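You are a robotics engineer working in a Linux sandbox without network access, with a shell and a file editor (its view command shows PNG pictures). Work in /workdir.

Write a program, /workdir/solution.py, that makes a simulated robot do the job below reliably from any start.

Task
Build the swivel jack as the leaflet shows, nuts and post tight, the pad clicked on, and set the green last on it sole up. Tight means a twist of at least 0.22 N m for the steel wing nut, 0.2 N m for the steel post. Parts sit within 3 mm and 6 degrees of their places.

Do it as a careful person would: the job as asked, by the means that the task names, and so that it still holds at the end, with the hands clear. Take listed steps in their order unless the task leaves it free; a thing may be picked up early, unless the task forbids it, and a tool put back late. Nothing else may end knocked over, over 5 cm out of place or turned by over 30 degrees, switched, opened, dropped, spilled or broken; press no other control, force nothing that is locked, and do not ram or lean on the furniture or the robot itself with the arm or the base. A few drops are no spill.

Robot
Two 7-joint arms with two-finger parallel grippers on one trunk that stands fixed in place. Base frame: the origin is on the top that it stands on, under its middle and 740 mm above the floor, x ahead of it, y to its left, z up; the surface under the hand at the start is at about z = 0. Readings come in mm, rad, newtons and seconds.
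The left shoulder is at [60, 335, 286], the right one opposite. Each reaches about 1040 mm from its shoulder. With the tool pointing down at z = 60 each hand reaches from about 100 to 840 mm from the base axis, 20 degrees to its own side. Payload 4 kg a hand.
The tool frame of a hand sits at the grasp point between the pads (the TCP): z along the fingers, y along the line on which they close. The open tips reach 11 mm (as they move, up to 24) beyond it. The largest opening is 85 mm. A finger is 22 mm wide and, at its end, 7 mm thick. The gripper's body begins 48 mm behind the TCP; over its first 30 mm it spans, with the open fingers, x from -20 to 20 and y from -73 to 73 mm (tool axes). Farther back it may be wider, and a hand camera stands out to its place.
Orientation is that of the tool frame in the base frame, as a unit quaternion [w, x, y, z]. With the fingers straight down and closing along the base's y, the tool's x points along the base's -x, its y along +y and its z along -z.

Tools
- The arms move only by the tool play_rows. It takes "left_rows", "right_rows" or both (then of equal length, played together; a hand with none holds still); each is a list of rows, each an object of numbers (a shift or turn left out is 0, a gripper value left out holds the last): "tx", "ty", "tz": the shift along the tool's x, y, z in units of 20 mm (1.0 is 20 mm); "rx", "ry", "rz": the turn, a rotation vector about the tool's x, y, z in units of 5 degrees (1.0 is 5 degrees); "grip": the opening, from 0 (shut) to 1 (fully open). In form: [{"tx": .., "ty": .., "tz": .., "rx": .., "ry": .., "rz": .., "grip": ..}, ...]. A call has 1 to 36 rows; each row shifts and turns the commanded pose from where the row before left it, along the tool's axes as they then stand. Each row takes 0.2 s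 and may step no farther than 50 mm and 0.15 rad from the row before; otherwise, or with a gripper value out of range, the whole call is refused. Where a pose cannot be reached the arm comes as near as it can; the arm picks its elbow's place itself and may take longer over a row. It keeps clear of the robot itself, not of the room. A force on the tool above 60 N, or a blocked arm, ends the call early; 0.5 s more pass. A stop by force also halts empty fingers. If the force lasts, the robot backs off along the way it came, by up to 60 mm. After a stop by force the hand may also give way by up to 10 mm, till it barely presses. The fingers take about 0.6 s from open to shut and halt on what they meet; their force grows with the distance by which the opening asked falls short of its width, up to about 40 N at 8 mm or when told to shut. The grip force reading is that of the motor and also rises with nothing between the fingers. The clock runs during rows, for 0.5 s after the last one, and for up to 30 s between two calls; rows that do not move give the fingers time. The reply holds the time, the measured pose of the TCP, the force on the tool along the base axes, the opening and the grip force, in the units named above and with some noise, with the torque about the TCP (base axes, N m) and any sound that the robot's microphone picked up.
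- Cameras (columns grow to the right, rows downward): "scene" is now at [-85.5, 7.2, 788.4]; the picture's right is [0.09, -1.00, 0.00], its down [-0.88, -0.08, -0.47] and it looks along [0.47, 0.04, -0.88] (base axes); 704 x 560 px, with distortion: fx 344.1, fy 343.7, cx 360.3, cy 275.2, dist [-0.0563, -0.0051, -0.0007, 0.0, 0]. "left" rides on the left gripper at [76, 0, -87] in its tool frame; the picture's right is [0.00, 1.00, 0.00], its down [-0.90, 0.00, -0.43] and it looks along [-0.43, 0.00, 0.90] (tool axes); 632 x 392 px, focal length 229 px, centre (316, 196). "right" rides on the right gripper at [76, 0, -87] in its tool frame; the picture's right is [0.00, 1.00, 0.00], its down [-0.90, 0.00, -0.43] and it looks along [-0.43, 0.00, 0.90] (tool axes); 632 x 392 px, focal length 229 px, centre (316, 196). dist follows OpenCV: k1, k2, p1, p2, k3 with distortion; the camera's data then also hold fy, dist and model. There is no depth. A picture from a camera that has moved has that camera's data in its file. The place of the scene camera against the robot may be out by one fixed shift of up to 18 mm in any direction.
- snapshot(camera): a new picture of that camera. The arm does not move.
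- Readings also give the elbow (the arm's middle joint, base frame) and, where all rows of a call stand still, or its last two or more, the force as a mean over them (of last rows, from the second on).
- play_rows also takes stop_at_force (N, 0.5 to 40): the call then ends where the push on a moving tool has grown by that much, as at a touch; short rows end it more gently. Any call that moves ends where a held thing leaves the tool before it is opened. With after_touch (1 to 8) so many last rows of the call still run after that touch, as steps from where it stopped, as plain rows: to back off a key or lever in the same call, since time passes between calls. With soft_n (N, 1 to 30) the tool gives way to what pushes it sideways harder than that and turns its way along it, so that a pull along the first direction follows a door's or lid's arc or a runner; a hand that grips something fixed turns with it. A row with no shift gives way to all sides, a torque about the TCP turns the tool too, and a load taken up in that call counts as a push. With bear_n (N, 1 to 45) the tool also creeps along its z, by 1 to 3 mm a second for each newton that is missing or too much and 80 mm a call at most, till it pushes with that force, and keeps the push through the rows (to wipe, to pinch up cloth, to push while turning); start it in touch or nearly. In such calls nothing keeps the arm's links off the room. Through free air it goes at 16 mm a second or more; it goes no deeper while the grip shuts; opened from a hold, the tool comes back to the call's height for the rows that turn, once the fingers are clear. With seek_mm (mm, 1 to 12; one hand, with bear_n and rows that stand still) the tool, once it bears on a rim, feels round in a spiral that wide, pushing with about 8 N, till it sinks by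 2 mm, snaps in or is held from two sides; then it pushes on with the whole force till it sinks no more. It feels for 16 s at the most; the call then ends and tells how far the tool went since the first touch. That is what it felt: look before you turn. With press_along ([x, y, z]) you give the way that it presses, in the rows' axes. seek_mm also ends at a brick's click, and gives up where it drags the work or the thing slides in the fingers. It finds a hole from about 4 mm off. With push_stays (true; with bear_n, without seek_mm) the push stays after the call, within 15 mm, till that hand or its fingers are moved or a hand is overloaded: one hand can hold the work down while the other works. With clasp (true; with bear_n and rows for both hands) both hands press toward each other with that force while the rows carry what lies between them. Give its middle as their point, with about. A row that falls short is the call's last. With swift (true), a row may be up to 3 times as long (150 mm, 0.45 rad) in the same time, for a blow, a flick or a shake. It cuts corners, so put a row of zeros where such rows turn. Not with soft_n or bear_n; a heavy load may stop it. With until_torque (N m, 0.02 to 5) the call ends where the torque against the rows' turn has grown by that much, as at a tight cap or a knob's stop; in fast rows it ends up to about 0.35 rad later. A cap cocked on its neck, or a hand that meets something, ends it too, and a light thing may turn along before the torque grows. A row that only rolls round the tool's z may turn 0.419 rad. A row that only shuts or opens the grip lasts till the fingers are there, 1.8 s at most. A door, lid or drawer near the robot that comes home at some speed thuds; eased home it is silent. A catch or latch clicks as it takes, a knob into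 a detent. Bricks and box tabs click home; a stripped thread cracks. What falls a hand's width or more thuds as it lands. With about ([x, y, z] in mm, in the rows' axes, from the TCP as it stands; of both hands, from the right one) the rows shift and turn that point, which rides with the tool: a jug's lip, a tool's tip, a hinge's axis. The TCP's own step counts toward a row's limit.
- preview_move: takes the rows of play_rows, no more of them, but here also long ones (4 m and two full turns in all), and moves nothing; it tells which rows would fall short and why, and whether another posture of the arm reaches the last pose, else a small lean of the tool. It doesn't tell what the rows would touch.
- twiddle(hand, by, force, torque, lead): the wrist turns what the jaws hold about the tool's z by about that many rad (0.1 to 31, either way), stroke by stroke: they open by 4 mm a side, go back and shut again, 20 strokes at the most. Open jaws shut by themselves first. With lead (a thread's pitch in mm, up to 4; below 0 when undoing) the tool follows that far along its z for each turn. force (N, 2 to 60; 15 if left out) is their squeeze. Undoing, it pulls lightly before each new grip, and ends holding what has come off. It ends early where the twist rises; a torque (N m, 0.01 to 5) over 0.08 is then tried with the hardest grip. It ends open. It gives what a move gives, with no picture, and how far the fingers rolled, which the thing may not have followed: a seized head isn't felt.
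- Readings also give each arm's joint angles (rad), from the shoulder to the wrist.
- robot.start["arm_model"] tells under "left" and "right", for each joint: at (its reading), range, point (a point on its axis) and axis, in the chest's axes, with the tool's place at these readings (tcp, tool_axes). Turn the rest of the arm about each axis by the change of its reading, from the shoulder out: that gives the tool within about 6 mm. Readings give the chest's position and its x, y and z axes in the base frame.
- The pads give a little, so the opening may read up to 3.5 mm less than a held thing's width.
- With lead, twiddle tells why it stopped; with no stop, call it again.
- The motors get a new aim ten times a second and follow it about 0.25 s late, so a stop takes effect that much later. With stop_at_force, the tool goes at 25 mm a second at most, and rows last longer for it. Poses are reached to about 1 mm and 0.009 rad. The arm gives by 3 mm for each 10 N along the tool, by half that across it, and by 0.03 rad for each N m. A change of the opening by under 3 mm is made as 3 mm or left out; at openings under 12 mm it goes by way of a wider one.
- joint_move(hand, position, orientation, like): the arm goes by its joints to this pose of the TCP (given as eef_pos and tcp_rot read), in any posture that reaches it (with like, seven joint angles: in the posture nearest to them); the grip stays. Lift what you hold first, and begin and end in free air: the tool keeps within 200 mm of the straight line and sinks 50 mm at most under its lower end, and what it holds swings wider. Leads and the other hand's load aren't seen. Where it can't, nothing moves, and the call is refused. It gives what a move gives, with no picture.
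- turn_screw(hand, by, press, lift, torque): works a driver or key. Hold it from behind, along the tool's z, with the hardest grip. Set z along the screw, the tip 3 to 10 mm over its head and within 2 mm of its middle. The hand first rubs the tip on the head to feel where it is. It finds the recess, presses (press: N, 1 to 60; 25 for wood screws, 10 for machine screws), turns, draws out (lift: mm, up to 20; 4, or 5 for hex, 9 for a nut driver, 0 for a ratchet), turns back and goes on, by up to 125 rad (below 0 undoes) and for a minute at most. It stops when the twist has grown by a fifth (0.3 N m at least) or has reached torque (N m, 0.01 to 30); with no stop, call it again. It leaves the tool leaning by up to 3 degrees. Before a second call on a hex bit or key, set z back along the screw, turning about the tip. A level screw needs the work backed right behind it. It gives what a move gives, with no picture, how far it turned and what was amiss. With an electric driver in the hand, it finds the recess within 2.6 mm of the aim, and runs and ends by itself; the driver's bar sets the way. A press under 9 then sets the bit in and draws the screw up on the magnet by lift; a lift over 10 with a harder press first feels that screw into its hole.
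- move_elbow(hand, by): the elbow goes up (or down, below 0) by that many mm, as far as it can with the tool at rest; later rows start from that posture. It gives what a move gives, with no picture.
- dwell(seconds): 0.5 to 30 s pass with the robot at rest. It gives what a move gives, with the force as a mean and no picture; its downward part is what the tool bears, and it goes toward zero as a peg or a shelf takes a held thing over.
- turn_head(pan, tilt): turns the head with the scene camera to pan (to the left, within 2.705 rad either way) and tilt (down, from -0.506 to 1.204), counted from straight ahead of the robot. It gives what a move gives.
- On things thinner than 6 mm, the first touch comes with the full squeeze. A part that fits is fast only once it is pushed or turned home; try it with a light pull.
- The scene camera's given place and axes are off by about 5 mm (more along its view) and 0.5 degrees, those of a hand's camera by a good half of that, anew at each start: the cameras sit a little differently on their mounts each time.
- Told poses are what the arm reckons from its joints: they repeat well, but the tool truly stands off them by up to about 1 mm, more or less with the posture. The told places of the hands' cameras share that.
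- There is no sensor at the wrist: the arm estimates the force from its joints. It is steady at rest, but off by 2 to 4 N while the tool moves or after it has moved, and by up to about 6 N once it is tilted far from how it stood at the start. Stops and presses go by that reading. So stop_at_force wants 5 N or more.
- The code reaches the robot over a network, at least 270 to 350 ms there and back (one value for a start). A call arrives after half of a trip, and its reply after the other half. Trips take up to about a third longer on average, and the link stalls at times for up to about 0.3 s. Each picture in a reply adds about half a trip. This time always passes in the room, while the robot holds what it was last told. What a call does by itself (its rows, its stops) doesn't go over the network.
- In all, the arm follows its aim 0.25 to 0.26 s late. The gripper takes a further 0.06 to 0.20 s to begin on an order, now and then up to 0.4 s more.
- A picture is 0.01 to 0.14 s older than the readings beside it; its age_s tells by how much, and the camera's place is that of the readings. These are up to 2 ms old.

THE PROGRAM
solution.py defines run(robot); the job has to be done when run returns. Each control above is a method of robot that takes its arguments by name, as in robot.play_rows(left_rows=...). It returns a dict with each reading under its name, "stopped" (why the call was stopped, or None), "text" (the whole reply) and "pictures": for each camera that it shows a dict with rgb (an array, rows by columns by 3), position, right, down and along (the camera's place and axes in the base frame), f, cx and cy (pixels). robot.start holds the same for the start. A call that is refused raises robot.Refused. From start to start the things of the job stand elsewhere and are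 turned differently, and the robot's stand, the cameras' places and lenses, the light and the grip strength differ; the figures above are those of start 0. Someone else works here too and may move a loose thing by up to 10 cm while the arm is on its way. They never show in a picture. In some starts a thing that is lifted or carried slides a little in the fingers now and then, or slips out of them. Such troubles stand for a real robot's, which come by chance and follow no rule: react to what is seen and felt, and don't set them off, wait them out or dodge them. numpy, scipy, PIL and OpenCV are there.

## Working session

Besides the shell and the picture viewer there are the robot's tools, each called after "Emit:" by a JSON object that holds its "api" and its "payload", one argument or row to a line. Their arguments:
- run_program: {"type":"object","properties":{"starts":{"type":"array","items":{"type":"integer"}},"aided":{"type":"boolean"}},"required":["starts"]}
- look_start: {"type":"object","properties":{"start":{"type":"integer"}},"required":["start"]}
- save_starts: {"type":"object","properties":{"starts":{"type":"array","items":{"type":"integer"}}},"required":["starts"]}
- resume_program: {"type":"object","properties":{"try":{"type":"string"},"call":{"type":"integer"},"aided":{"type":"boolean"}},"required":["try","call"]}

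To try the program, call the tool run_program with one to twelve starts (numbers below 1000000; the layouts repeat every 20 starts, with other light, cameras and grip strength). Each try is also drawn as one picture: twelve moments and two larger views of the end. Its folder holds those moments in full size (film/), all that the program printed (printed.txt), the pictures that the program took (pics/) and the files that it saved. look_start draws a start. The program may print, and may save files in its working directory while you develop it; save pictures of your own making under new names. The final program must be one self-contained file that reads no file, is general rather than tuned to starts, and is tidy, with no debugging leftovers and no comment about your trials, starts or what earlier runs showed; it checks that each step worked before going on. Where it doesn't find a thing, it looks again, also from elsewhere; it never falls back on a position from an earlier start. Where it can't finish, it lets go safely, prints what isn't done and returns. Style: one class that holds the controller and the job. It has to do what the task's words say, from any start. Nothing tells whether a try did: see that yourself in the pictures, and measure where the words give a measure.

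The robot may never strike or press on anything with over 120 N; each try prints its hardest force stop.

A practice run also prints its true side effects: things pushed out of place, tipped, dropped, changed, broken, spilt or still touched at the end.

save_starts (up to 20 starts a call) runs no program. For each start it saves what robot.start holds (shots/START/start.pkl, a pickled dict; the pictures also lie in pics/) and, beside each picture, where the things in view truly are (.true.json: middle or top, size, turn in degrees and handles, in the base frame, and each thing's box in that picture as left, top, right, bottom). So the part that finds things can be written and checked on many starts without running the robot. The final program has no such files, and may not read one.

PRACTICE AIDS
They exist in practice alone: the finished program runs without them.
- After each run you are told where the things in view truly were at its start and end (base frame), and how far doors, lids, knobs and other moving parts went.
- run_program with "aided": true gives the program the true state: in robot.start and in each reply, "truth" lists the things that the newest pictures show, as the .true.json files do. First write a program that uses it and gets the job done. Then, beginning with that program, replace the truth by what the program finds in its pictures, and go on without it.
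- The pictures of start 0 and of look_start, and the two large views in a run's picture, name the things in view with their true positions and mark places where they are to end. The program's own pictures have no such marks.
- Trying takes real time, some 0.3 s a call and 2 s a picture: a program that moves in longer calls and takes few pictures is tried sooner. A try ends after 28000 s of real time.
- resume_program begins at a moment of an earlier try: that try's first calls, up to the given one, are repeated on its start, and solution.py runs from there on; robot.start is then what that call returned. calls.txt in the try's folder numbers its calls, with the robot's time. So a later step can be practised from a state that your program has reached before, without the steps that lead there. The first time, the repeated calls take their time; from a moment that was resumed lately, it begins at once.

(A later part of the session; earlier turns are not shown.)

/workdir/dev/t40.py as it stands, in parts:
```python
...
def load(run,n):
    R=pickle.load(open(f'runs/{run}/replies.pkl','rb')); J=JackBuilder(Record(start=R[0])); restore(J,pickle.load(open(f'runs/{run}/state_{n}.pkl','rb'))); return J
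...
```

View /workdir/view/a.png

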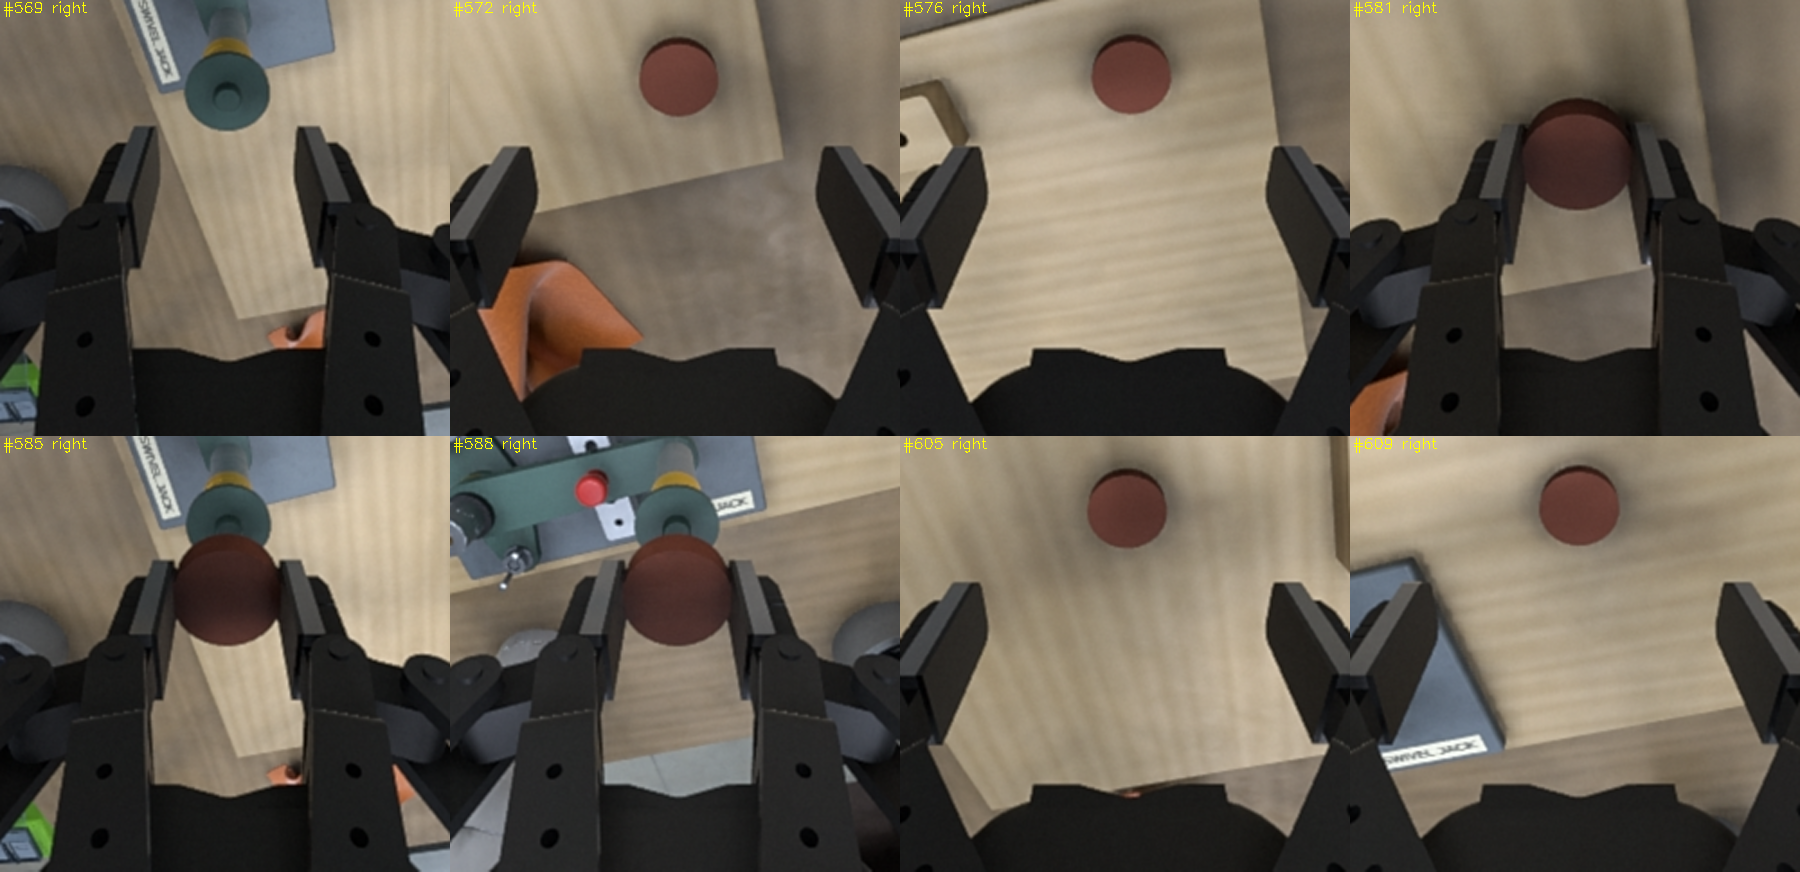

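```bash
cd /workdir; cat > /tmp/p2.py <<'E'
import pickle,sys
for run in sys.argv[1:]:
    R=pickle.load(open(f'/workdir/runs/{run}/replies.pkl','rb'))
    last={}
    first={}
    for i,r in enumerate(R):
        if isinstance(r,dict) and r.get('truth'):
            t=r['truth']
            t=t['things'] if isinstance(t,dict) and 'things' in t else t
            if isinstance(t,dict): t=[x for v in t.values() for x in (v['things'] if isinstance(v,dict) else v)]
            for x in t:
                k=(x['name'],round(x['centre'][1]/30) if x['name'] in('steel washer','steel wing nut') else round(x['centre'][2]/5) if x['name']=='yellow spacer' else 0)
                last[k]=(i,x)
    print(run)
    for k,(i,x) in sorted(last.items()): print(i,{a:b for a,b in x.items() if a!='box'})
E
python3 /tmp/p2.py 015_start1 | cut -c1-220; tail -30 runs/015_start1/printed.txt | cut -c1-200
```

```text
015_start1
703 {'name': 'black collar', 'centre': [250.0, 283.0, 68.0], 'size': [32.0, 32.0, 8.0], 'yaw': -180.0, 'tilt': 0, 'foot_top_z': [64.0, 72.0]}
703 {'name': 'brass bearing ring', 'centre': [250.0, 284.0, 46.0], 'size': [40.0, 40.0, 8.0], 'yaw': 111.0, 'tilt': 0, 'foot_top_z': [42.0, 50.0]}
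703 {'name': 'brass last pin', 'centre': [251.0, 283.0, 107.0], 'size': [10.0, 10.0, 42.0], 'yaw': -134.0, 'tilt': 0, 'foot_top_z': [86.0, 128.0]}
703 {'name': 'green last', 'centre': [469.0, 517.0, 66.0], 'size': [224.0, 80.0, 109.0], 'yaw': -14.0, 'tilt': 0, 'foot_top_z': [12.0, 121.0]}
703 {'name': 'index block', 'centre': [251.0, 195.0, 37.0], 'size': [24.0, 100.0, 26.0], 'yaw': 90.0, 'tilt': 0, 'foot_top_z': [24.0, 50.0]}
703 {'name': 'long toe sleeve', 'centre': [252.0, 144.0, 93.0], 'size': [22.0, 22.0, 58.0], 'yaw': 39.0, 'tilt': 0, 'foot_top_z': [64.0, 123.0]}
703 {'name': 'red index pin', 'centre': [251.0, 196.0, 60.0], 'size': [18.0, 18.0, 52.0], 'yaw': 83.0, 'tilt': 0, 'foot_top_z': [34.0, 86.0]}
703 {'name': 'spindle foot', 'centre': [251.0, 284.0, 52.0], 'size': [52.0, 136.0, 57.0], 'yaw': -90.0, 'tilt': 0, 'foot_top_z': [24.0, 81.0]}
703 {'name': 'steel washer', 'centre': [304.0, 283.0, 36.0], 'size': [22.0, 22.0, 4.0], 'yaw': -90.0, 'tilt': 0, 'foot_top_z': [34.0, 38.0]}
100 {'name': 'steel washer', 'centre': [273.0, 585.0, 62.0], 'size': [22.0, 22.0, 4.0], 'yaw': -90.0, 'tilt': 0, 'foot_top_z': [60.0, 64.0]}
228 {'name': 'steel wing nut', 'centre': [284.0, -169.0, 59.0], 'size': [38.0, 17.0, 21.0], 'yaw': 26.0, 'tilt': 90, 'foot_top_z': [45.0, 74.0]}
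147 {'name': 'steel wing nut', 'centre': [325.0, -56.0, 63.0], 'size': [38.0, 17.0, 21.0], 'yaw': 19.0, 'tilt': 0, 'foot_top_z': [52.0, 73.0]}
122 {'name': 'steel wing nut', 'centre': [307.0, -2.0, 59.0], 'size': [38.0, 17.0, 21.0], 'yaw': -2.0, 'tilt': 90, 'foot_top_z': [45.0, 74.0]}
254 {'name': 'steel wing nut', 'centre': [355.0, 35.0, 62.0], 'size': [38.0, 17.0, 21.0], 'yaw': 18.0, 'tilt': 0, 'foot_top_z': [51.0, 72.0]}
703 {'name': 'steel wing nut', 'centre': [198.0, 283.0, 48.0], 'size': [38.0, 17.0, 21.0], 'yaw': -42.0, 'tilt': 0, 'foot_top_z': [38.0, 59.0]}
703 {'name': 'swivel arm', 'centre': [251.0, 216.0, 101.0], 'size': [175.0, 40.0, 102.0], 'yaw': -90.0, 'tilt': 0, 'foot_top_z': [50.0, 152.0]}
703 {'name': 'toe saddle', 'centre': [251.0, 144.0, 153.0], 'size': [36.0, 36.0, 22.0], 'yaw': 43.0, 'tilt': 0, 'foot_top_z': [142.0, 164.0]}
528 {'name': 'yellow spacer', 'centre': [19.0, 110.0, 5.0], 'size': [25.0, 25.0, 10.0], 'yaw': -37.0, 'tilt': 0, 'foot_top_z': [0.0, 10.0]}
544 {'name': 'yellow spacer', 'centre': [252.0, -53.0, 17.0], 'size': [25.0, 25.0, 10.0], 'yaw': -31.0, 'tilt': 0, 'foot_top_z': [12.0, 22.0]}
530 {'name': 'yellow spacer', 'centre': [19.0, 109.0, 44.0], 'size': [25.0, 25.0, 10.0], 'yaw': -36.0, 'tilt': 0, 'foot_top_z': [39.0, 49.0]}
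546 {'name': 'yellow spacer', 'centre': [252.0, -52.0, 57.0], 'size': [25.0, 25.0, 10.0], 'yaw': -31.0, 'tilt': 0, 'foot_top_z': [52.0, 62.0]}
703 {'name': 'yellow spacer', 'centre': [251.0, 144.0, 127.0], 'size': [25.0, 25.0, 10.0], 'yaw': -36.0, 'tilt': 0, 'foot_top_z': [122.0, 132.0]}
703 {'name': 'yellow spacer', 'centre': [251.0, 144.0, 137.0], 'size': [25.0, 25.0, 10.0], 'yaw': -31.0, 'tilt': 0, 'foot_top_z': [132.0, 142.0]}
549 {'name': 'yellow spacer', 'centre': [251.0, 143.0, 157.0], 'size': [25.0, 25.0, 10.0], 'yaw': -31.0, 'tilt': 0, 'foot_top_z': [152.0, 162.0]}
548 {'name': 'yellow spacer', 'centre': [250.0, 143.0, 190.0], 'size': [25.0, 25.0, 10.0], 'yaw': -31.0, 'tilt': 0, 'foot_top_z': [185.0, 195.0]}
Stopped because the pad could not be put in its place. Not fitted: last, pad.
```

```bash
cd /workdir; for r in $(ls runs); do [ -f runs/$r/replies.pkl ] && { echo -n "$r: "; python3 /tmp/p2.py $r 2>/dev/null | grep -E "index block|spindle foot|toe saddle|toe pad|swivel arm" | sed -E "s/.*'name': '([a-z ]*)'.*'foot_top_z': (.*)\}/\1 \2/" | tr '\n' ';'; echo; }; done; grep -h -o '"name": "[a-z ]*"' shots/*/pics/*.true.json | sort | uniq -c
```

```text
010_start0: 
011_start0: 
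012_start0: 
012_start1: 
012_start3: 
012_start4: 
012_start5: 
012_start8: 
013_start0: 
013_start1: 
013_start2: 
013_start3: 
013_start4: 
013_start5: 
013_start6: 
013_start8: 
014_start0: index block [24.0, 50.0];spindle foot [24.0, 81.0];swivel arm [50.0, 152.0];toe saddle [142.0, 164.0];
014_start1: index block [24.0, 50.0];spindle foot [24.0, 81.0];swivel arm [50.0, 152.0];toe saddle [102.0, 124.0];
014_start5: index block [24.0, 50.0];spindle foot [24.0, 81.0];swivel arm [50.0, 152.0];toe saddle [142.0, 164.0];
014_start6: index block [24.0, 50.0];spindle foot [24.0, 81.0];swivel arm [50.0, 152.0];toe saddle [142.0, 164.0];
015_start0: index block [24.0, 50.0];spindle foot [24.0, 81.0];swivel arm [12.0, 114.0];toe saddle [12.0, 34.0];
015_start1: index block [24.0, 50.0];spindle foot [24.0, 81.0];swivel arm [50.0, 152.0];toe saddle [142.0, 164.0];
015_start5: index block [24.0, 50.0];spindle foot [24.0, 81.0];swivel arm [12.0, 114.0];toe saddle [-5.0, 36.0];
015_start6: index block [24.0, 50.0];spindle foot [24.0, 81.0];swivel arm [50.0, 152.0];toe saddle [142.0, 164.0];
     60 "name": "black collar"
     60 "name": "brass bearing ring"
     60 "name": "brass last pin"
     60 "name": "green last"
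     57 "name": "index block"
     60 "name": "long toe sleeve"
     60 "name": "red index pin"
     60 "name": "spindle foot"
     15 "name": "steel post"
    108 "name": "steel washer"
    120 "name": "steel wing nut"
     60 "name": "swivel arm"
     60 "name": "toe saddle"
    120 "name": "yellow spacer"
```

```bash
cd /workdir; grep -hE "^ *lower h=" runs/015_start[16]/log.txt | cut -c1-80 | tr '\n' '|' ; echo; grep -E "=====|lower h=" runs/015_start6/log.txt | cut -c1-70
```

```text
    lower h=1.7 of 12 off(tool) [0.8 0.1]|    lower h=1.0 of 26 off(tool) [0.6 0.1]|    lower h=14.7 of 15 off(tool) [-5.6 -0.3]|    lower h=13.2 of 15 off(tool) [-5.2 -0.1]|    lower h=12.8 of 15 off(tool) [-0.1 -0. ]|    lower h=2.2 of 4 off(tool) [2.1 0.2]|    lower h=9.9 of 11 off(tool) [-0.3 -0.1]|    lower h=1.3 of 4 off(tool) [1.3 0.4]|    lower h=10.0 of 11 off(tool) [-0.2 -0.2]|    lower h=31.2 of 39 off(tool) [-7.8 -0.4]|    lower h=2.6 of 31 off(tool) [-0.4  0.1]|    lower h=2.2 of 17 off(tool) [ 0.9 -0.2]|    lower h=20.5 of 30 off(tool) [14.3  0.1]|    lower h=8.3 of 9 off(tool) [ 0.2 -0. ]|    lower h=0.7 of 12 off(tool) [ 0.8 -0.4]|    lower h=1.8 of 88 off(tool) [ 0.1 -0.1]|    lower h=2.8 of 30 off(tool) [ 0.5 -0.6]|    lower h=2.5 of 20 off(tool) [0.3 0.2]|    lower h=3.1 of 10 off(tool) [ 1.  -0.2]|    lower h=3.4 of 6 off(tool) [1.2 0.2]|    lower h=3.9 of 6 off(tool) [ 0.5 -0. ]|    lower h=4.1 of 6 off(tool) [0.5 0. ]|    lower h=3.9 of 6 off(tool) [ 0.5 -0. ]|    lower h=3.1 of 12 off(tool) [ 0.7 -0.4]|    lower h=1.4 of 26 off(tool) [0.7 0.1]|    lower h=13.0 of 15 off(tool) [0.6 0.2]|    lower h=12.6 of 15 off(tool) [-2.2  0.2]|    lower h=3.1 of 4 off(tool) [3.  0.1]|    lower h=9.1 of 11 off(tool) [0.4 0.7]|    lower h=-2.9 of 6 off(tool) [-0.8  0.5]|    lower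 h=-3.8 of 6 off(tool) [-1.  1.]|    lower h=-3.0 of 6 off(tool) [-1.   0.1]|    lower h=2.0 of 4 off(tool) [1.7 0.1]|    lower h=9.7 of 11 off(tool) [0.3 0.3]|    lower h=26.8 of 39 off(tool) [0.2 0. ]|    lower h=1.7 of 31 off(tool) [-0.8 -0.1]|    lower h=9.2 of 17 off(tool) [-0.6 -0.1]|    lower h=0.7 of 4 off(tool) [0.3 0. ]|    lower h=32.7 of 30 off(tool) [22.  -0.4]|    lower h=32.5 of 30 off(tool) [21.6 -0.2]|    lower h=29.9 of 30 off(tool) [20.3  0.3]|    lower h=32.6 of 30 off(tool) [22.4 -0.4]|    lower h=20.6 of 30 off(tool) [14.3  0.2]|    lower h=9.5 of 9 off(tool) [-0.1 -0.6]|    lower h=0.3 of 12 off(tool) [ 0.4 -0. ]|    lower h=1.9 of 88 off(tool) [1.3 0.1]|    lower h=2.1 of 30 off(tool) [ 0.2 -0.1]|    lower h=2.6 of 20 off(tool) [ 0.5 -0. ]|    lower h=2.4 of 10 off(tool) [ 0.9 -0.2]|    lower h=3.5 of 6 off(tool) [-0.   0.6]|    lower h=3.5 of 6 off(tool) [ 0.1 -0.1]|    lower h=3.8 of 6 off(tool) [0.3 1.1]|    lower h=0.8 of 6 off(tool) [0.6 0. ]|
===== survey  done at call 34 t 54.3
    lower h=3.1 of 12 off(tool) [ 0.7 -0.4]
===== fit_part index block done at call 50 t 88.0
    lower h=1.4 of 26 off(tool) [0.7 0.1]
===== fit_part spindle foot done at call 81 t 128.0
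    lower h=13.0 of 15 off(tool) [0.6 0.2]
===== fit_part washer done at call 108 t 166.7
    lower h=12.6 of 15 off(tool) [-2.2  0.2]
===== fit_part washer done at call 135 t 206.0
    lower h=3.1 of 4 off(tool) [3.  0.1]
    lower h=9.1 of 11 off(tool) [0.4 0.7]
===== fit_part wing nut done at call 269 t 482.6
    lower h=-2.9 of 6 off(tool) [-0.8  0.5]
    lower h=-3.8 of 6 off(tool) [-1.  1.]
    lower h=-3.0 of 6 off(tool) [-1.   0.1]
    lower h=2.0 of 4 off(tool) [1.7 0.1]
    lower h=9.7 of 11 off(tool) [0.3 0.3]
===== fit_part wing nut done at call 425 t 839.5
    lower h=26.8 of 39 off(tool) [0.2 0. ]
===== fit_part bearing ring done at call 445 t 883.2
    lower h=1.7 of 31 off(tool) [-0.8 -0.1]
===== fit_part swivel arm done at call 461 t 906.0
    lower h=9.2 of 17 off(tool) [-0.6 -0.1]
===== fit_part collar done at call 479 t 936.0
    lower h=0.7 of 4 off(tool) [0.3 0. ]
    lower h=32.7 of 30 off(tool) [22.  -0.4]
    lower h=32.5 of 30 off(tool) [21.6 -0.2]
    lower h=29.9 of 30 off(tool) [20.3  0.3]
    lower h=32.6 of 30 off(tool) [22.4 -0.4]
    lower h=20.6 of 30 off(tool) [14.3  0.2]
===== fit_part index pin done at call 532 t 1019.6
    lower h=9.5 of 9 off(tool) [-0.1 -0.6]
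===== fit_part post done at call 602 t 1152.5
    lower h=0.3 of 12 off(tool) [ 0.4 -0. ]
===== fit_part brass pin done at call 631 t 1193.9
    lower h=1.9 of 88 off(tool) [1.3 0.1]
===== fit_part sleeve done at call 650 t 1238.2
    lower h=2.1 of 30 off(tool) [ 0.2 -0.1]
===== fit_part spacer done at call 666 t 1263.9
    lower h=2.6 of 20 off(tool) [ 0.5 -0. ]
===== fit_part spacer done at call 682 t 1286.5
    lower h=2.4 of 10 off(tool) [ 0.9 -0.2]
===== fit_part saddle done at call 698 t 1307.8
    lower h=3.5 of 6 off(tool) [-0.   0.6]
    lower h=3.5 of 6 off(tool) [ 0.1 -0.1]
    lower h=3.8 of 6 off(tool) [0.3 1.1]
    lower h=0.8 of 6 off(tool) [0.6 0. ]
```

```bash
cd /workdir; cat src/a_geo.py src/c_vis.py
```

```text
"""Builds the swivel jack of the leaflet and sets the green last on it, sole up.

Every part has a small solid model. The hand cameras find the parts by colour and measure them by
fitting the models' edges; grips are chosen by checking reach and clearance at both ends of a carry.
Lengths are in mm, angles in degrees, and poses are 4x4 matrices in the robot's base frame.
"""
import os
from functools import lru_cache
from itertools import chain, islice, product
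from types import SimpleNamespace as Record

os.environ.setdefault("OPENBLAS_NUM_THREADS", "1")

import cv2
import numpy as np
from scipy.spatial import ConvexHull
from scipy.spatial.transform import Rotation

UP = np.array([0.0, 0.0, 1.0])
HANDS = ("left", "right")


# ---------------------------------------------------------------- poses

def unit(v):
    return v / np.maximum(np.linalg.norm(v, axis=-1, keepdims=True), 1e-9)


def pose(at=(0, 0, 0), turn=(0, 0, 0)):
    """A pose from a place and a rotation vector or a rotation matrix."""
    out = np.eye(4)
    out[:3, 3] = at
    out[:3, :3] = turn if np.ndim(turn) == 2 else cv2.Rodrigues(np.radians(np.array(turn, float)))[0]
    return out


def spin(angle):
    return pose(turn=(0, 0, angle))


def inverse(T):
    return pose(-T[:3, :3].T @ T[:3, 3], T[:3, :3].T)


def apply(T, points):
    return np.asarray(points, float) @ T[:3, :3].T + T[:3, 3]


def shifted(T, by):
    return pose(T[:3, 3] + by, T[:3, :3])


def twisted(T, shift, turn, centre):
    """T turned about a point and then shifted."""
    return pose(centre + shift, turn) @ shifted(T, -centre)


def turn_between(A, B):
    """The rotation vector, in A's axes, that leads from A to B."""
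    return np.degrees(Rotation.from_matrix(A[:3, :3].T @ B[:3, :3]).as_rotvec())


def gap(A, B):
    return np.linalg.norm(A[:3, 3] - B[:3, 3]), np.linalg.norm(turn_between(A, B))


def tip_over(a, b):
    """The shortest rotation vector that takes direction a to direction b."""
    axis = np.cross(a, b)
    return unit(axis) * np.degrees(np.arctan2(np.linalg.norm(axis), np.dot(a, b)))


def tilt_of(T):
    return np.degrees(np.arccos(np.clip(T[2, 2], -1, 1)))


def slant_of(T):
    """How far the tool is from pointing straight down."""
    return 180 - tilt_of(T)


def heading(v):
    return np.degrees(np.arctan2(v[1], v[0]))


def pointing_down(yaw, lean=0.0):
    """The tool upright, then leaned about the line on which the fingers close."""
    return spin(yaw) @ pose(turn=(0, 180 - lean, 0))


# ---------------------------------------------------------------- solid models

def disc(r, x=0.0, y=0.0, sides=24):
    a = np.arange(sides) * 2 * np.pi / sides
    r = r / np.cos(np.pi / sides) ** 0.7
    return np.c_[x + r * np.cos(a), y + r * np.sin(a)]


def prism(outlines, low, high):
    outline = np.vstack(outlines)
    return np.vstack([np.c_[outline, np.full(len(outline), z)] for z in (low, high)])


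def turned(*profile, x=0.0, y=0.0, sides=24):
    return np.vstack([np.c_[disc(r, x, y, sides), np.full(sides, z)] for r, z in profile])


def box(xs, ys, zs):
    return np.array(list(product(xs, ys, zs)), float)


def slab(length, width, height, radius):
    """A block on z = 0 with all its edges rounded."""
    quarter = np.radians([0, 30, 60, 90])
    bulge = radius * np.array([(np.cos(a) * np.cos(b), np.sin(a) * np.cos(b), np.sin(b)) for a in quarter for b in quarter])
    core = np.array([length, width, height]) / 2 - radius
    return np.vstack([(core + bulge) * signs for signs in product((-1, 1), repeat=3)]) + height / 2 * UP


def solid(colour, points):
    hull = ConvexHull(points)
    return Record(colour=colour, hull=hull, corners=hull.points[hull.vertices],
                  planes=np.unique(hull.equations.round(4), axis=0))


def distance_to(piece, points):
    """How far the points lie outside a convex piece at the least; below zero inside it."""
    return (points @ piece.planes[:, :3].T + piece.planes[:, 3]).max(-1)


def edge_samples(a, b, first, second, sharp, step):
    count = max(1, round(np.linalg.norm(b - a) / step))
    return [[*(a + (b - a) * (t + 0.5) / count), *(b - a) / count, *first, *second, sharp] for t in range(count)]


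def model(pieces, holes=(), marks=(), step=2.0):
    """A shape of convex pieces (colour, points), holes (x, y, radius, low, high) and printed outlines."""
    solids, rows = [solid(*piece) for piece in pieces], []
    for piece in solids:
        hull, mine = piece.hull, []
        for i, around in enumerate(hull.neighbors):
            for k, j in enumerate(around):
                first, second = hull.equations[[i, j], :3]
                if i < j and first @ second < 0.9999:
                    ends = hull.points[np.delete(hull.simplices[i], k)]
                    mine += edge_samples(*ends, first, second, first @ second < 0.6, step)
        mine = np.array(mine)
        for other in solids:
            if other is not piece:
                mine = mine[distance_to(other, mine[:, :3]) > 0.05]
        rows += list(mine)
    lines = [(disc(r, x, y, 16), z, side) for x, y, r, low, high in holes
             for z, side in ((low, -UP), (high, UP)) if z is not None]
    for outline, z, side in lines + [(outline, z, UP) for outline, z in marks]:
        outline = np.c_[outline, np.full(len(outline), z)]
        for a, b in zip(outline, np.roll(outline, 1, 0)):
            rows += edge_samples(a, b, side, side, True, step)
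    rows, corners = np.array(rows, float), np.vstack([piece.corners for piece in solids])
    middle = (corners.min(0) + corners.max(0)) / 2
    return Record(solids=solids, holes=holes, points=rows[:, :3], tangents=rows[:, 3:6], first=rows[:, 6:9],
                  second=rows[:, 9:12], sharp=rows[:, 12] > 0, corners=corners, middle=middle,
                  radius=np.linalg.norm(corners - middle, axis=1).max(), skin=np.vstack([corners, rows[:, :3]]))


def clearance(shape, T, others, enough=10.0):
    """The least gap between a shape and the bench or the other (shape, pose) pairs, up to `enough`."""
    points, back = apply(T, shape.skin), inverse(T)
    low, high = points.min(0), points.max(0)
    least = min(enough, low[2])
    for other, place in others:
        corners = apply(place, other.corners)
        start, end = corners.min(0) - enough, corners.max(0) + enough
        if (start < high).all() and (end > low).all():
            close = apply(inverse(place), points[((points > start) & (points < end)).all(1)])
            corners = apply(back, corners[((corners > low - enough) & (corners < high + enough)).all(1)])
            for pieces, inside in ((other.solids, close), (shape.solids, corners)):
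                if len(inside):
                    least = min(least, *(distance_to(piece, inside).min() for piece in pieces))
    return least


# ---------------------------------------------------------------- measuring in pictures

def project(view, points):
    local = (points - view.T[:3, 3]) @ view.T[:3, :3]
    depth = np.maximum(local[..., 2:], 1.0)
    return local[..., :2] / depth * view.f + view.centre, depth[..., 0]


def on_level(view, pixels, z):
    """Where the pixels' rays meet a level plane."""
    pixels = np.asarray(pixels, float)
    rays = np.concatenate([(pixels - view.centre) / view.f, np.ones_like(pixels[..., :1])], -1) @ view.T[:3, :3].T
    return view.T[:3, 3] + rays * (z - view.T[2, 3]) / np.minimum(rays[..., 2:], -1e-3)


def in_picture(view, points):
    pixel, depth = project(view, points)
    height, width = view.free.shape
    inside = (depth > 20) & (pixel > 3).all(-1) & (pixel < (width - 4, height - 4)).all(-1)
    pixel = np.where(inside[..., None], pixel, 0).round().astype(int)
    return inside & view.free[pixel[..., 1], pixel[..., 0]]


def hidden_by(shape, eye, points):
    hidden = np.zeros(len(points), bool)
    for piece in shape.solids:
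        near = points @ piece.planes[:, :3].T + piece.planes[:, 3] + 0.15
        fall = near - (piece.planes[:, :3] @ eye + piece.planes[:, 3] + 0.15)
        t = near / np.where(np.abs(fall) < 1e-9, 1e-9, fall)
        hidden |= np.where(fall > 0, t, 0.0).max(1) < np.where(fall > 0, 1.0, t).min(1)
    return hidden


def unhidden(view, points, others):
    """Which of the points the camera sees past the fingers and the other (shape, pose) pairs."""
    seen, eye = in_picture(view, points), view.T[:3, 3]
    low, high = np.minimum(points.min(0), eye), np.maximum(points.max(0), eye)
    for shape, T in others:
        corners = apply(T, shape.corners)
        if (corners.min(0) < high).all() and (corners.max(0) > low).all() and seen.any():
            back = inverse(T)
            seen[seen] = ~hidden_by(shape, apply(back, eye), apply(back, points[seen]))
    return seen


def visible_edges(shape, T, view, others=()):
    toward = apply(inverse(T), view.T[:3, 3]) - shape.points
    a, b = (toward * shape.first).sum(1) > 0, (toward * shape.second).sum(1) > 0
    index = np.flatnonzero((a != b) | (shape.sharp & a))
    return index[unhidden(view, apply(T, shape.points[index]), [(shape, T), *others])]


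def in_the_way(shape, T, views, others):
    """Those of the others that hide some of the shape in one of the views."""
    points = apply(T, shape.skin[::5])
    ends = np.vstack([points, *(view.T[:3, 3] for view in views)])
    low, high = ends.min(0), ends.max(0)
    return [(other, place) for other, place in others for corners in [apply(place, other.corners)]
            if (corners.min(0) < high).all() and (corners.max(0) > low + 0.5).all() for back in [inverse(place)]
            if any(hidden_by(other, apply(back, view.T[:3, 3]), apply(back, points)).any() for view in views)]


def match_edges(shape, T, view, index, reach):
    """For each edge sample, the nearest step in the picture across that edge."""
    points = apply(T, shape.points[index])
    pixel, depth = project(view, points)
    along = project(view, points + shape.tangents[index] @ T[:3, :3].T)[0] - pixel
    normal = unit(along)[:, ::-1] * (1, -1)
    offsets = np.arange(-reach - 1, reach + 1.01, 0.5)
    at = (pixel[:, None] + offsets[:, None] * normal[:, None]).astype(np.float32)
    profile = cv2.remap(view.tones, at[..., 0], at[..., 1], cv2.INTER_LINEAR, borderMode=cv2.BORDER_REPLICATE)
    slope = np.linalg.norm(profile[:, 2:] - profile[:, :-2], axis=2)
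    left, mid, right = slope[:, :-2], slope[:, 1:-1], slope[:, 2:]
    strength = mid / (mid + 0.03) * ((mid >= left) & (mid >= right))
    best = np.arange(len(index)), (strength * np.exp(-0.5 * (offsets[2:-2] / (0.6 * reach)) ** 2)).argmax(1)
    left, mid, right = left[best], mid[best], right[best]
    miss = offsets[2:-2][best[1]] + 0.25 * np.clip((right - left) / np.maximum(2 * mid - left - right, 1e-6), -1, 1)
    sight = (pixel - view.centre) / view.f
    pull = np.c_[normal, -(normal * sight).sum(1)] * (view.f / depth)[:, None] @ view.T[:3, :3].T
    return Record(points=points, pull=pull, miss=miss, strength=strength[best] ** 2,
                  length=np.minimum(np.linalg.norm(along, axis=1), 4.0))


def slopes(match, centre):
    """How the matched edges move in the picture with a shift and with a turn about the centre."""
    return np.c_[match.pull, np.radians(np.cross(match.points - centre, match.pull))]


def robust_step(J, matches, reach, prior, moved):
    miss = np.concatenate([m.miss for m in matches])
    trust = np.concatenate([m.strength * m.length for m in matches]) * 0.3
    step = np.zeros(len(moved))
    for _ in range(4):
        weighted = J.T * (trust / (1 + ((miss - J @ step) / (0.25 * reach)) ** 2))
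        step = np.linalg.solve(weighted @ J + prior, weighted @ miss - prior @ moved)
    return step


def fit(shape, T, views, slack, reaches=(6, 4, 3, 2, 2), others=(), axes=np.eye(3)):
    """The pose near T whose edges match the views; slack bounds its shifts and turns along the axes."""
    frame = np.kron(np.eye(2), axes)
    prior, moved = frame @ np.diag(1 / np.square(slack)) @ frame.T, np.zeros(6)
    others = in_the_way(shape, T, views, others)
    for reach in reaches:
        centre = apply(T, shape.middle)
        matches = [match_edges(shape, T, view, index, reach) for view in views
                   for index in [visible_edges(shape, T, view, others)] if len(index)]
        if not matches:
            break
        step = robust_step(np.vstack([slopes(m, centre) for m in matches]), matches, reach, prior, moved)
        moved += step
        T = twisted(T, step[:3], step[3:], centre)
    return T


def edge_support(shape, T, views, others=()):
    """The share of the shape's visible edges that the views show, from 0 to 1."""
    got = total = 0.0
    for view in views:
        index = visible_edges(shape, T, view, others)
        if len(index):
            m = match_edges(shape, T, view, index, 2)
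            got += (m.length * m.strength * np.exp(-0.5 * (m.miss / 0.7) ** 2)).sum()
            total += m.length.sum()
    return got / (total + 5)


def calibrate(shape, T, views):
    """How the camera truly sits on its mount, and the pose of a level thing seen in all the views."""
    mount, moved = np.eye(4), np.zeros(12)
    prior = np.diag(1 / np.square([4, 4, 4, 0.4, 0.4, 0.4, 30, 30, 0.02, 0.01, 0.01, 10]))
    for reach in (14, 12, 10, 10, 8, 8, 6, 6, 4, 4, 3, 3, 2, 2, 2):
        blocks, matches = [], []
        for view in views:
            view.T = view.told @ mount
            index = visible_edges(shape, T, view)
            if len(index) > 20:
                matches.append(match_edges(shape, T, view, index, reach))
                own = -slopes(matches[-1], view.T[:3, 3]) @ np.kron(np.eye(2), view.T[:3, :3])
                blocks.append(np.c_[own, slopes(matches[-1], T[:3, 3])])
        step = robust_step(np.vstack(blocks), matches, reach, prior, moved)
        moved += step
        mount, T = mount @ pose(step[:3], step[3:6]), twisted(T, step[6:9], step[9:], T[:3, 3])
    for view in views:
        view.T = view.told @ mount
    return Record(mount=mount, T=T, support=edge_support(shape, T, views))
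```

```bash
cd /workdir; cat src/g_class.py
```

```text
class JackBuilder:
    """The controller for both arms, and the job. A step that cannot be done raises RuntimeError."""

    def __init__(self, robot):
        self.robot, self.reading = robot, robot.start
        self.mount = {camera: np.eye(4) for camera in (*HANDS, "scene")}
        self.wood = {}
        self.fixtures = [(TRUNK, np.eye(4))]
        self.bed, self.things = None, []
        self.held = dict.fromkeys(HANDS)
        self.aimed = {hand: self.tool(hand) for hand in HANDS}
        self.shunned, self.sounds = [], []

    # ------------------------------------------------------------ readings and moves

    def tool(self, hand):
        turn = Rotation.from_quat(np.roll(self.reading[hand + "_tcp_rot"], -1))
        return pose(self.reading[hand + "_eef_pos"], turn.as_matrix())

    def width(self, hand):
        return self.reading[hand + "_gripper_width"]

    def force(self, hand):
        return np.array(self.reading[hand + "_wrist_force"])

    def call(self, control, **arguments):
        """Runs a control of the robot; returns why it was stopped or refused, if it was."""
        try:
            self.reading = getattr(self.robot, control)(**arguments)
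        except self.robot.Refused as refusal:
            return f"refused: {refusal}"
        if "hand" in arguments:
            self.aimed[arguments["hand"]] = self.tool(arguments["hand"])
        self.sounds.append(str(self.reading.get("heard")))
        return self.reading["stopped"]

    def follow(self, hand, way, opening=None, **options):
        """Moves the tool through the poses and keeps track of the commanded one, on which rows build."""
        for first in range(0, len(way), 36):
            leg = [self.aimed[hand], *way[first:first + 36]]
            rows = rows_through(leg)
            if opening is not None:
                rows[0]["grip"] = float(np.clip(opening / FULLY_OPEN, 0, 1))
            stopped = self.call("play_rows", **{hand + "_rows": rows}, **options)
            stopped = stopped or "out of reach" in self.reading["text"] and "out of reach"
            now = self.tool(hand)
            if stopped and "on the row's line" in stopped:
                self.aimed[hand] = min((T for A, B in zip(leg, leg[1:]) for T in between(A, B, 0.2, 0.5)),
                                       key=lambda T: sum(gap(T, now)))
            elif "bear_n" in options and not stopped:
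                drawn = now if "seek_mm" in options else leg[-1]
                self.aimed[hand] = shifted(drawn, ((now - drawn)[2, 3] - GIVE * self.force(hand)[2]) * UP)
            elif stopped or max(gap(leg[-1], now)) > 25:
                self.aimed[hand] = now
            else:
                free = not options and max(gap(leg[0], leg[-1])) > 8
                self.aimed[hand] = part_way(leg[-1], now, 0.4 * free)
            if stopped:
                return stopped
        return None

    def glide(self, hand, goal, step=20.0, **options):
        return self.follow(hand, between(self.aimed[hand], goal, step), **options)

    def rise(self, hand, by, step=20.0):
        return self.glide(hand, shifted(self.aimed[hand], by * UP), step)

    def set_opening(self, hand, width):
        self.follow(hand, [self.aimed[hand]], width)

    def obstacles(self, *but):
        return self.fixtures + [(thing.shape, thing.T) for thing in self.things
                                if thing.hand is None and not any(thing is other for other in but)]

    def room(self, hand, T, enough):
        """The clearance of the hand, with what it holds, if it stood at T."""
        others, thing, other = self.obstacles(), self.held[hand], partner(hand)
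        others.append((hand_shape(self.width(other)), self.tool(other)))
        if self.held[other]:
            others.append((self.held[other].shape, self.tool(other) @ self.held[other].in_hand))
        least = clearance(hand_shape(self.width(hand)), T, others, enough)
        return min(least, clearance(thing.shape, T @ thing.in_hand, others, enough)) if thing else least

    def routes(self, hand, goal):
        """Clear ways to the goal, the lowest first."""
        start, heavy = self.aimed[hand], self.held[hand] and self.held[hand].shape.radius > 100
        at_ends = min(self.room(hand, T, 30) for T in (start, goal))
        at_ends = min(at_ends - 1, 0.7 * at_ends)
        heights = 0, *max(start[2, 3], goal[2, 3]) + np.array([0, 35, 70, 120, 180, 250])
        for erect, height, detour in product((True, False), heights, (0, 130)):
            way = course(hand, start, goal, height, detour, (25.0, 5.0) if heavy else (45.0, 8.0), erect)
            if all(strain_at(hand, T) < np.inf and self.room(hand, T, 21) >= min(20, at_ends + min(
                    np.linalg.norm((T - end)[:2, 3]) for end in (start, goal)) / 8) for T in way[1:]):
                yield way

    def in_reach(self, hand, way):
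        """Whether the arm, from its present posture, follows the whole way."""
        stride = -(-len(way) // 36)
        rows = rows_through([*way[:-1:stride], way[-1]])
        try:
            return "every row is in reach" in self.robot.preview_move(**{hand + "_rows": rows})["text"]
        except self.robot.Refused:
            return False

    def go(self, hand, goal, then=(), opening=None):
        for way in islice(self.routes(hand, goal), 3):
            if self.in_reach(hand, [*way, goal, *then]):
                return not self.follow(hand, way[1:] or way, opening) and max(gap(self.tool(hand), goal)) < 5
        return False

    def travel(self, hand, goal, then=(), opening=None):
        """Goes through free air to the goal, in a posture that also reaches the poses `then`."""
        self.untwist(hand, 2.3)
        self.raise_elbow(hand)
        return self.go(hand, goal, then, opening) or self.untwist(hand, 1.4) and self.go(hand, goal, then, opening)

    def raise_elbow(self, hand, beyond=80):
        """Lifts an elbow that has swung far to the side."""
        way = unit(wrist_of(self.tool(hand)) - SHOULDERS[hand])
        elbow = self.reading[hand + "_elbow"] - SHOULDERS[hand]
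        out = elbow - elbow @ way * way
        sunk = np.linalg.norm(out) * np.hypot(*way[:2]) - out[2]
        if sunk > beyond:
            self.call("move_elbow", hand=hand, by=float(sunk))

    def untwist(self, hand, beyond):
        """Brings an arm whose shoulder or wrist is wound up beyond that angle back into its plain posture.

        The joints are moved where the upper arm is nearly upright and the wrist nearly straight.
        """
        joints = self.reading[hand + "_joint angles"]
        if max(abs(joints[0]), abs(joints[2]), abs(joints[4]) + 0.7 * (joints[5] < 0)) < beyond:
            return False
        T = parked(hand, 550, 330, -42)
        joints, strain = postures(hand, T)
        return (self.go(hand, T) or self.go(hand, parked(hand))) and not self.call(
            "joint_move", hand=hand, position=T[:3, 3].tolist(), like=joints[strain.argmin()].tolist(),
            orientation=np.roll(Rotation.from_matrix(T[:3, :3]).as_quat(), 1).tolist())

    def park(self, hand):
        if gap(self.tool(hand), parked(hand))[0] > 30 and self.travel(hand, parked(hand)):
            if self.untwist(hand, 1.8):
                self.go(hand, parked(hand))
            self.raise_elbow(hand, 30)

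    def make_way(self, hand):
        self.park(partner(hand))

    # ------------------------------------------------------------ looking

    def view_of(self, camera, picture):
        rgb, centre = np.ascontiguousarray(picture["rgb"]), np.array([picture["cx"], picture["cy"]]) - 0.5
        axes = np.column_stack([picture["right"], picture["down"], picture["along"]])
        told = pose(picture["position"], Rotation.from_matrix(axes).as_matrix())
        if "dist" in picture:
            lens = np.array([[picture["f"], 0, centre[0]], [0, picture["f"], centre[1]], [0, 0, 1]])
            rgb = cv2.undistort(rgb, lens, np.array(picture["dist"], float))
        view = Record(told=told, T=told @ self.mount[camera], f=picture["f"], centre=centre, chroma=chroma(rgb),
                      tones=cv2.GaussianBlur(np.sqrt(rgb.astype(np.float32) / 255), (0, 0), 0.6))
        fingers = np.zeros(rgb.shape[:2], np.uint8)
        if camera in HANDS:
            paint(fingers, hand_shape(self.width(camera)).in_view, self.tool(camera), view, value=1)
        view.free = cv2.dilate(fingers, np.ones((5, 5), np.uint8)) == 0
        if camera not in self.wood:
            self.wood[camera] = wood_tint(view)
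        view.colours = colours_of(view.chroma - self.wood[camera])
        return view

    def look(self, camera):
        return self.view_of(camera, self.robot.snapshot(camera=camera)["pictures"][camera])

    def look_at(self, hand, point, yaws=None, distance=270.0, leans=(-20, 0, -35, 15)):
        """A view of the point from one of these sides, or None if the hand gets to none."""
        now = yaw_between(pointing_down(0), self.tool(hand))
        options = []
        for (i, yaw), (k, lean) in product(enumerate(yaws or now + np.array([0, 30, -30, 60, -60, 100, -100, 180])),
                                           enumerate(leans)):
            T = viewing(point, yaw, lean, distance)
            options.append((strain_at(hand, T) + 0.3 * i + 0.3 * k + 9 * (abs(winding(hand, T)) > 155), T))
        options = [T for cost, T in sorted(options, key=lambda option: option[0])
                   if cost < np.inf and self.room(hand, T, 25) >= 25]
        for T in options[:3]:
            if self.travel(hand, T, opening=None if self.held[hand] else FULLY_OPEN):
                return self.look(hand)
        return None

    def pinpoint(self, hand, shape, T, view, others):
        """The shape's pose near T in this view, and the camera's own share in it.

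        That share turns with the hand, so a second view after a quarter turn tells it from the true place.
        """
        start, first, slack = self.aimed[hand], self.tool(hand), (2, 2, 0.01, 0.01, 0.01, 0.01)
        T = fit(shape, T, [view], slack, (4, 3, 2, 2), others())
        sides = [twisted(start, 0, turn * UP, T[:3, 3]) for turn in (90, -90)]
        if not any(self.go(hand, side) for side in sorted(sides, key=lambda side: abs(winding(hand, side)))):
            return T, np.zeros(3)
        second = fit(shape, T, [self.look(hand)], slack, (4, 3, 2, 2), others())
        turn = spin(yaw_between(first, self.tool(hand)))[:2, :2]
        share = np.r_[np.linalg.solve(np.eye(2) - turn, (T - second)[:2, 3]), 0]
        self.go(hand, start)
        return T, share * (np.linalg.norm(share) < 3.5)

    def floor_under(self, points, margin=0.0, sunk=False):
        """The height of the bench, the board or whatever else bears at each point."""
        level = np.zeros(len(points))
        plates = [(thing.shape, thing.T) for thing in self.things if thing.built and thing.name in PLATES]
        for shape, T in plates + self.fixtures[1:3 if sunk else 4]:
            piece = shape.solids[0]
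            local = apply(inverse(T), points) * (1, 1, 0) + piece.corners.mean(0) * UP
            level = np.maximum(level, (distance_to(piece, local) < margin) * (T[2, 3] + piece.corners[:, 2].max()))
        return level

    def settled(self, shape, T):
        """T lowered or raised until the shape rests on what is under it."""
        points = apply(T, shape.skin)
        in_holder = shape is KINDS["brass pin"] and tilt_of(T) < 10
        return shifted(T, (self.floor_under(points, -1.0, in_holder) - points[:, 2]).max() * UP)

    def likeness(self, shape, T, views, others):
        """How well colour and edges in the views speak for the shape at T, from 0 to 1."""
        colour = [colour_match(shape, T, view, evidence_of(view, shape.colour, others), 1)[0] for view in views]
        return np.mean(colour) * edge_support(shape, T, views, others) if views else 0.0

    def showing(self, shape, T, views, others, count=3):
        """The nearest of the views that show most of the shape."""
        points = apply(T, shape.skin[::7])
        scored = [(np.linalg.norm(view.T[:3, 3] - T[:3, 3]) / share ** 2, view) for view in views
                  for share in [unhidden(view, points, others).mean()] if share > 0.45]
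        return [view for _, view in sorted(scored, key=lambda pair: pair[0])[:count]]

    def measure(self, shape, T, views, others, thorough=False):
        """The likeness and the pose of a loose part near T: flat on its floor, or else leaning."""
        flat, others = T, in_the_way(shape, T, views, others)
        for reaches in ((6, 4), (3, 2, 2)):
            flat = self.settled(shape, self.levelled(shape, flat))
            flat = fit(shape, flat, views, (9, 9, 0.1, 0.1, 0.1, 20), reaches, others)
        found = [(1.1 * self.likeness(shape, flat, views, others), flat)]
        if len(views) > 1:
            starts = [T]
            if thorough:
                starts += [self.settled(shape, twisted(flat, 0, spin(way)[:3, 0] * lean * 25 / max(25, shape.radius / 2),
                                                       apply(flat, shape.middle)))
                           for way in range(0, 360, 90) for lean in (28, 58)]
            for start in starts:
                leaning = fit(shape, start, views, (9, 9, 6, 20, 20, 20), (7, 5, 4, 3, 2, 2), others)
                resting = self.settled(shape, leaning)
                if gap(resting, leaning)[0] < 3.5 and gap(self.levelled(shape, leaning), leaning)[1] > 4:
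                    found.append((self.likeness(shape, leaning, views, others), resting))
        return max(found, key=lambda pair: pair[0])

    @staticmethod
    def levelled(shape, T):
        """T tipped into the nearest way in which the shape rests on a flat floor."""
        ups = [T[:3, :3] @ pose(turn=rest)[2, :3] for rest in shape.rests]
        if not shape.period:
            across = unit(UP - T[2, 2] * T[:3, 2])
            ups = [pose(turn=rest)[2, 2] * T[:3, 2] + abs(pose(turn=rest)[2, 0]) * across for rest in shape.rests]
        elif shape.period == 180:
            ups += [T[:3, :3] @ (pose(turn=rest)[2, :3] * (-1, -1, 1)) for rest in shape.rests]
        return twisted(T, 0, tip_over(max(ups, key=lambda up: up[2]), UP), apply(T, shape.middle))

    def guesses(self, shape, view, evidence, pixel):
        """The likeliest resting poses of the shape over a patch of its colour."""
        found = []
        for rest in shape.rests:
            span = shape.period if rest == UPRIGHT else 180 if shape.reversible else 360
            for yaw in range(0, max(span, 1), 20 if shape.radius < 40 else 10):
                T = spin(yaw) @ pose(turn=rest)
                body = shape.solids[0].corners.mean(0)
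                for _ in range(2):
                    centre = apply(T, body)
                    T = self.settled(shape, shifted(T, on_level(view, pixel, centre[2]) - centre))
                centre = apply(T, body)
                at, depth = project(view, centre)
                score, shift = colour_match(shape, T, view, evidence, int(min(shape.radius, 30) * view.f / depth))
                found.append((score, shifted(T, on_level(view, at + shift, centre[2]) - centre)))
        return [T for score, T in sorted(found, key=lambda pair: -pair[0])[:2] if score > 0.3]

    def candidates(self, names, views, others):
        """Likely poses of parts of one colour, best first, as (likeness in one view, name, pose)."""
        patches, tried, found = [], [], []
        for view in views:
            evidence = evidence_of(view, KINDS[names[0]].colour, others)
            for pixel, area in blobs(view, evidence):
                at = on_level(view, pixel, 20)
                if 50 < area < 30000 and (np.abs(at[:2] - (300, 110)) < (360, 640)).all():
                    patches.append((np.linalg.norm(at - view.T[:3, 3]) / area ** 0.25, at, area, pixel, view, evidence))
        for _, at, area, pixel, view, evidence in sorted(patches, key=lambda patch: patch[0]):
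            if sum(np.linalg.norm(at - earlier) < 25 for earlier in tried) < 2:
                tried.append(at)
                for name in dict.fromkeys(names):
                    shape = KINDS[name]
                    for T in self.guesses(shape, view, evidence, pixel) if 0.1 < area / shape.radius ** 2 < 7 else ():
                        T = fit(shape, T, [view], (9, 9, 0.1, 0.1, 0.1, 20), (5, 3, 2))
                        score = colour_match(shape, T, view, evidence, 1)[0] * edge_support(shape, T, [view], others)
                        found.append((score, name, T))
        return sorted(found, key=lambda entry: -entry[0])

    def spot(self, names, views):
        """Adds the named parts to the known things wherever the views show them."""
        for colour in (GREEN, TEAL, RED, GOLD, GREY):
            wanted, others, patches = [name for name in names if KINDS[name].colour == colour], self.obstacles(), []
            for score, name, T in self.candidates(wanted, views, others) if wanted else ():
                shape, at = KINDS[name], apply(T, KINDS[name].middle)
                rivals = [patch for patch in patches if np.linalg.norm(patch.at - at) < 20 + shape.radius / 3]
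                seen = self.showing(shape, T, views, others) if score > shape.least / 3 else []
                if seen and len(rivals) < 3 and not any(patch.score > max(0.4, 1.5 * score) for patch in rivals):
                    score, T = self.measure(shape, T, seen, others)
                    patches.append(Record(name=name, shape=shape, T=T, at=at, views=seen, score=score))
            for patch in sorted(patches, key=lambda patch: -patch.score):
                taken = any(distance_to(piece, apply(inverse(thing.T), patch.at)) < 5 for thing in self.things
                            if thing.hand is None and not thing.built for piece in thing.shape.solids)
                if patch.name in wanted and patch.score > patch.shape.least / 3 and not taken:
                    if patch.score < 0.35:
                        patch.score, patch.T = self.measure(patch.shape, patch.T, patch.views, others, True)
                    if patch.score > patch.shape.least:
                        wanted.remove(patch.name)
                        self.things = [thing for thing in self.things if thing.name != patch.name or thing.score]
                        self.things.append(Record(**vars(patch), hand=None, built=False))

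    def missing(self):
        known = [thing.name for thing in self.things if thing.score]
        return [name for name in KINDS for _ in range(1 + (name in PAIRS) - known.count(name))]

    def find_bed(self, view):
        """The bed's pose from the patch of its size and colour, or None."""
        evidence, found = evidence_of(view, GREY, ()), [(0.12, None)]
        for pixel, area in blobs(view, evidence):
            if 15000 < area < 70000:
                turns = [shifted(spin(yaw), on_level(view, pixel, 22) - 10 * UP) for yaw in range(0, 180, 10)]
                T = max(turns, key=lambda T: colour_match(BED, T, view, evidence)[0])
                for end in (0, 180):
                    T = fit(BED, T @ spin(end), [view], (30, 30, 0.1, 0.1, 0.1, 10), (12, 8, 5, 3, 2))
                    label = project(view, apply(T, [(x, -58, 10) for x in range(50, 112, 4)]))[0]
                    shine = cv2.remap(view.tones, *label.T[:, None].astype(np.float32), cv2.INTER_LINEAR).mean()
                    found.append((self.likeness(BED, T, [view], ()) + 0.2 * (shine - 0.7), T))
        return max(found, key=lambda pair: pair[0])[1]

    def set_out(self, T):
        """Lays out the bed and what stands around it."""
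        self.bed = Record(name="bed", shape=BED, T=T, score=1.0, hand=None, built=True)
        self.things = [self.bed]
        self.fixtures = [(TRUNK, np.eye(4))] + [(shape, T) for shape in (BOARD, RACK, HOLDER, LEAFLET, FLANNEL)]
```

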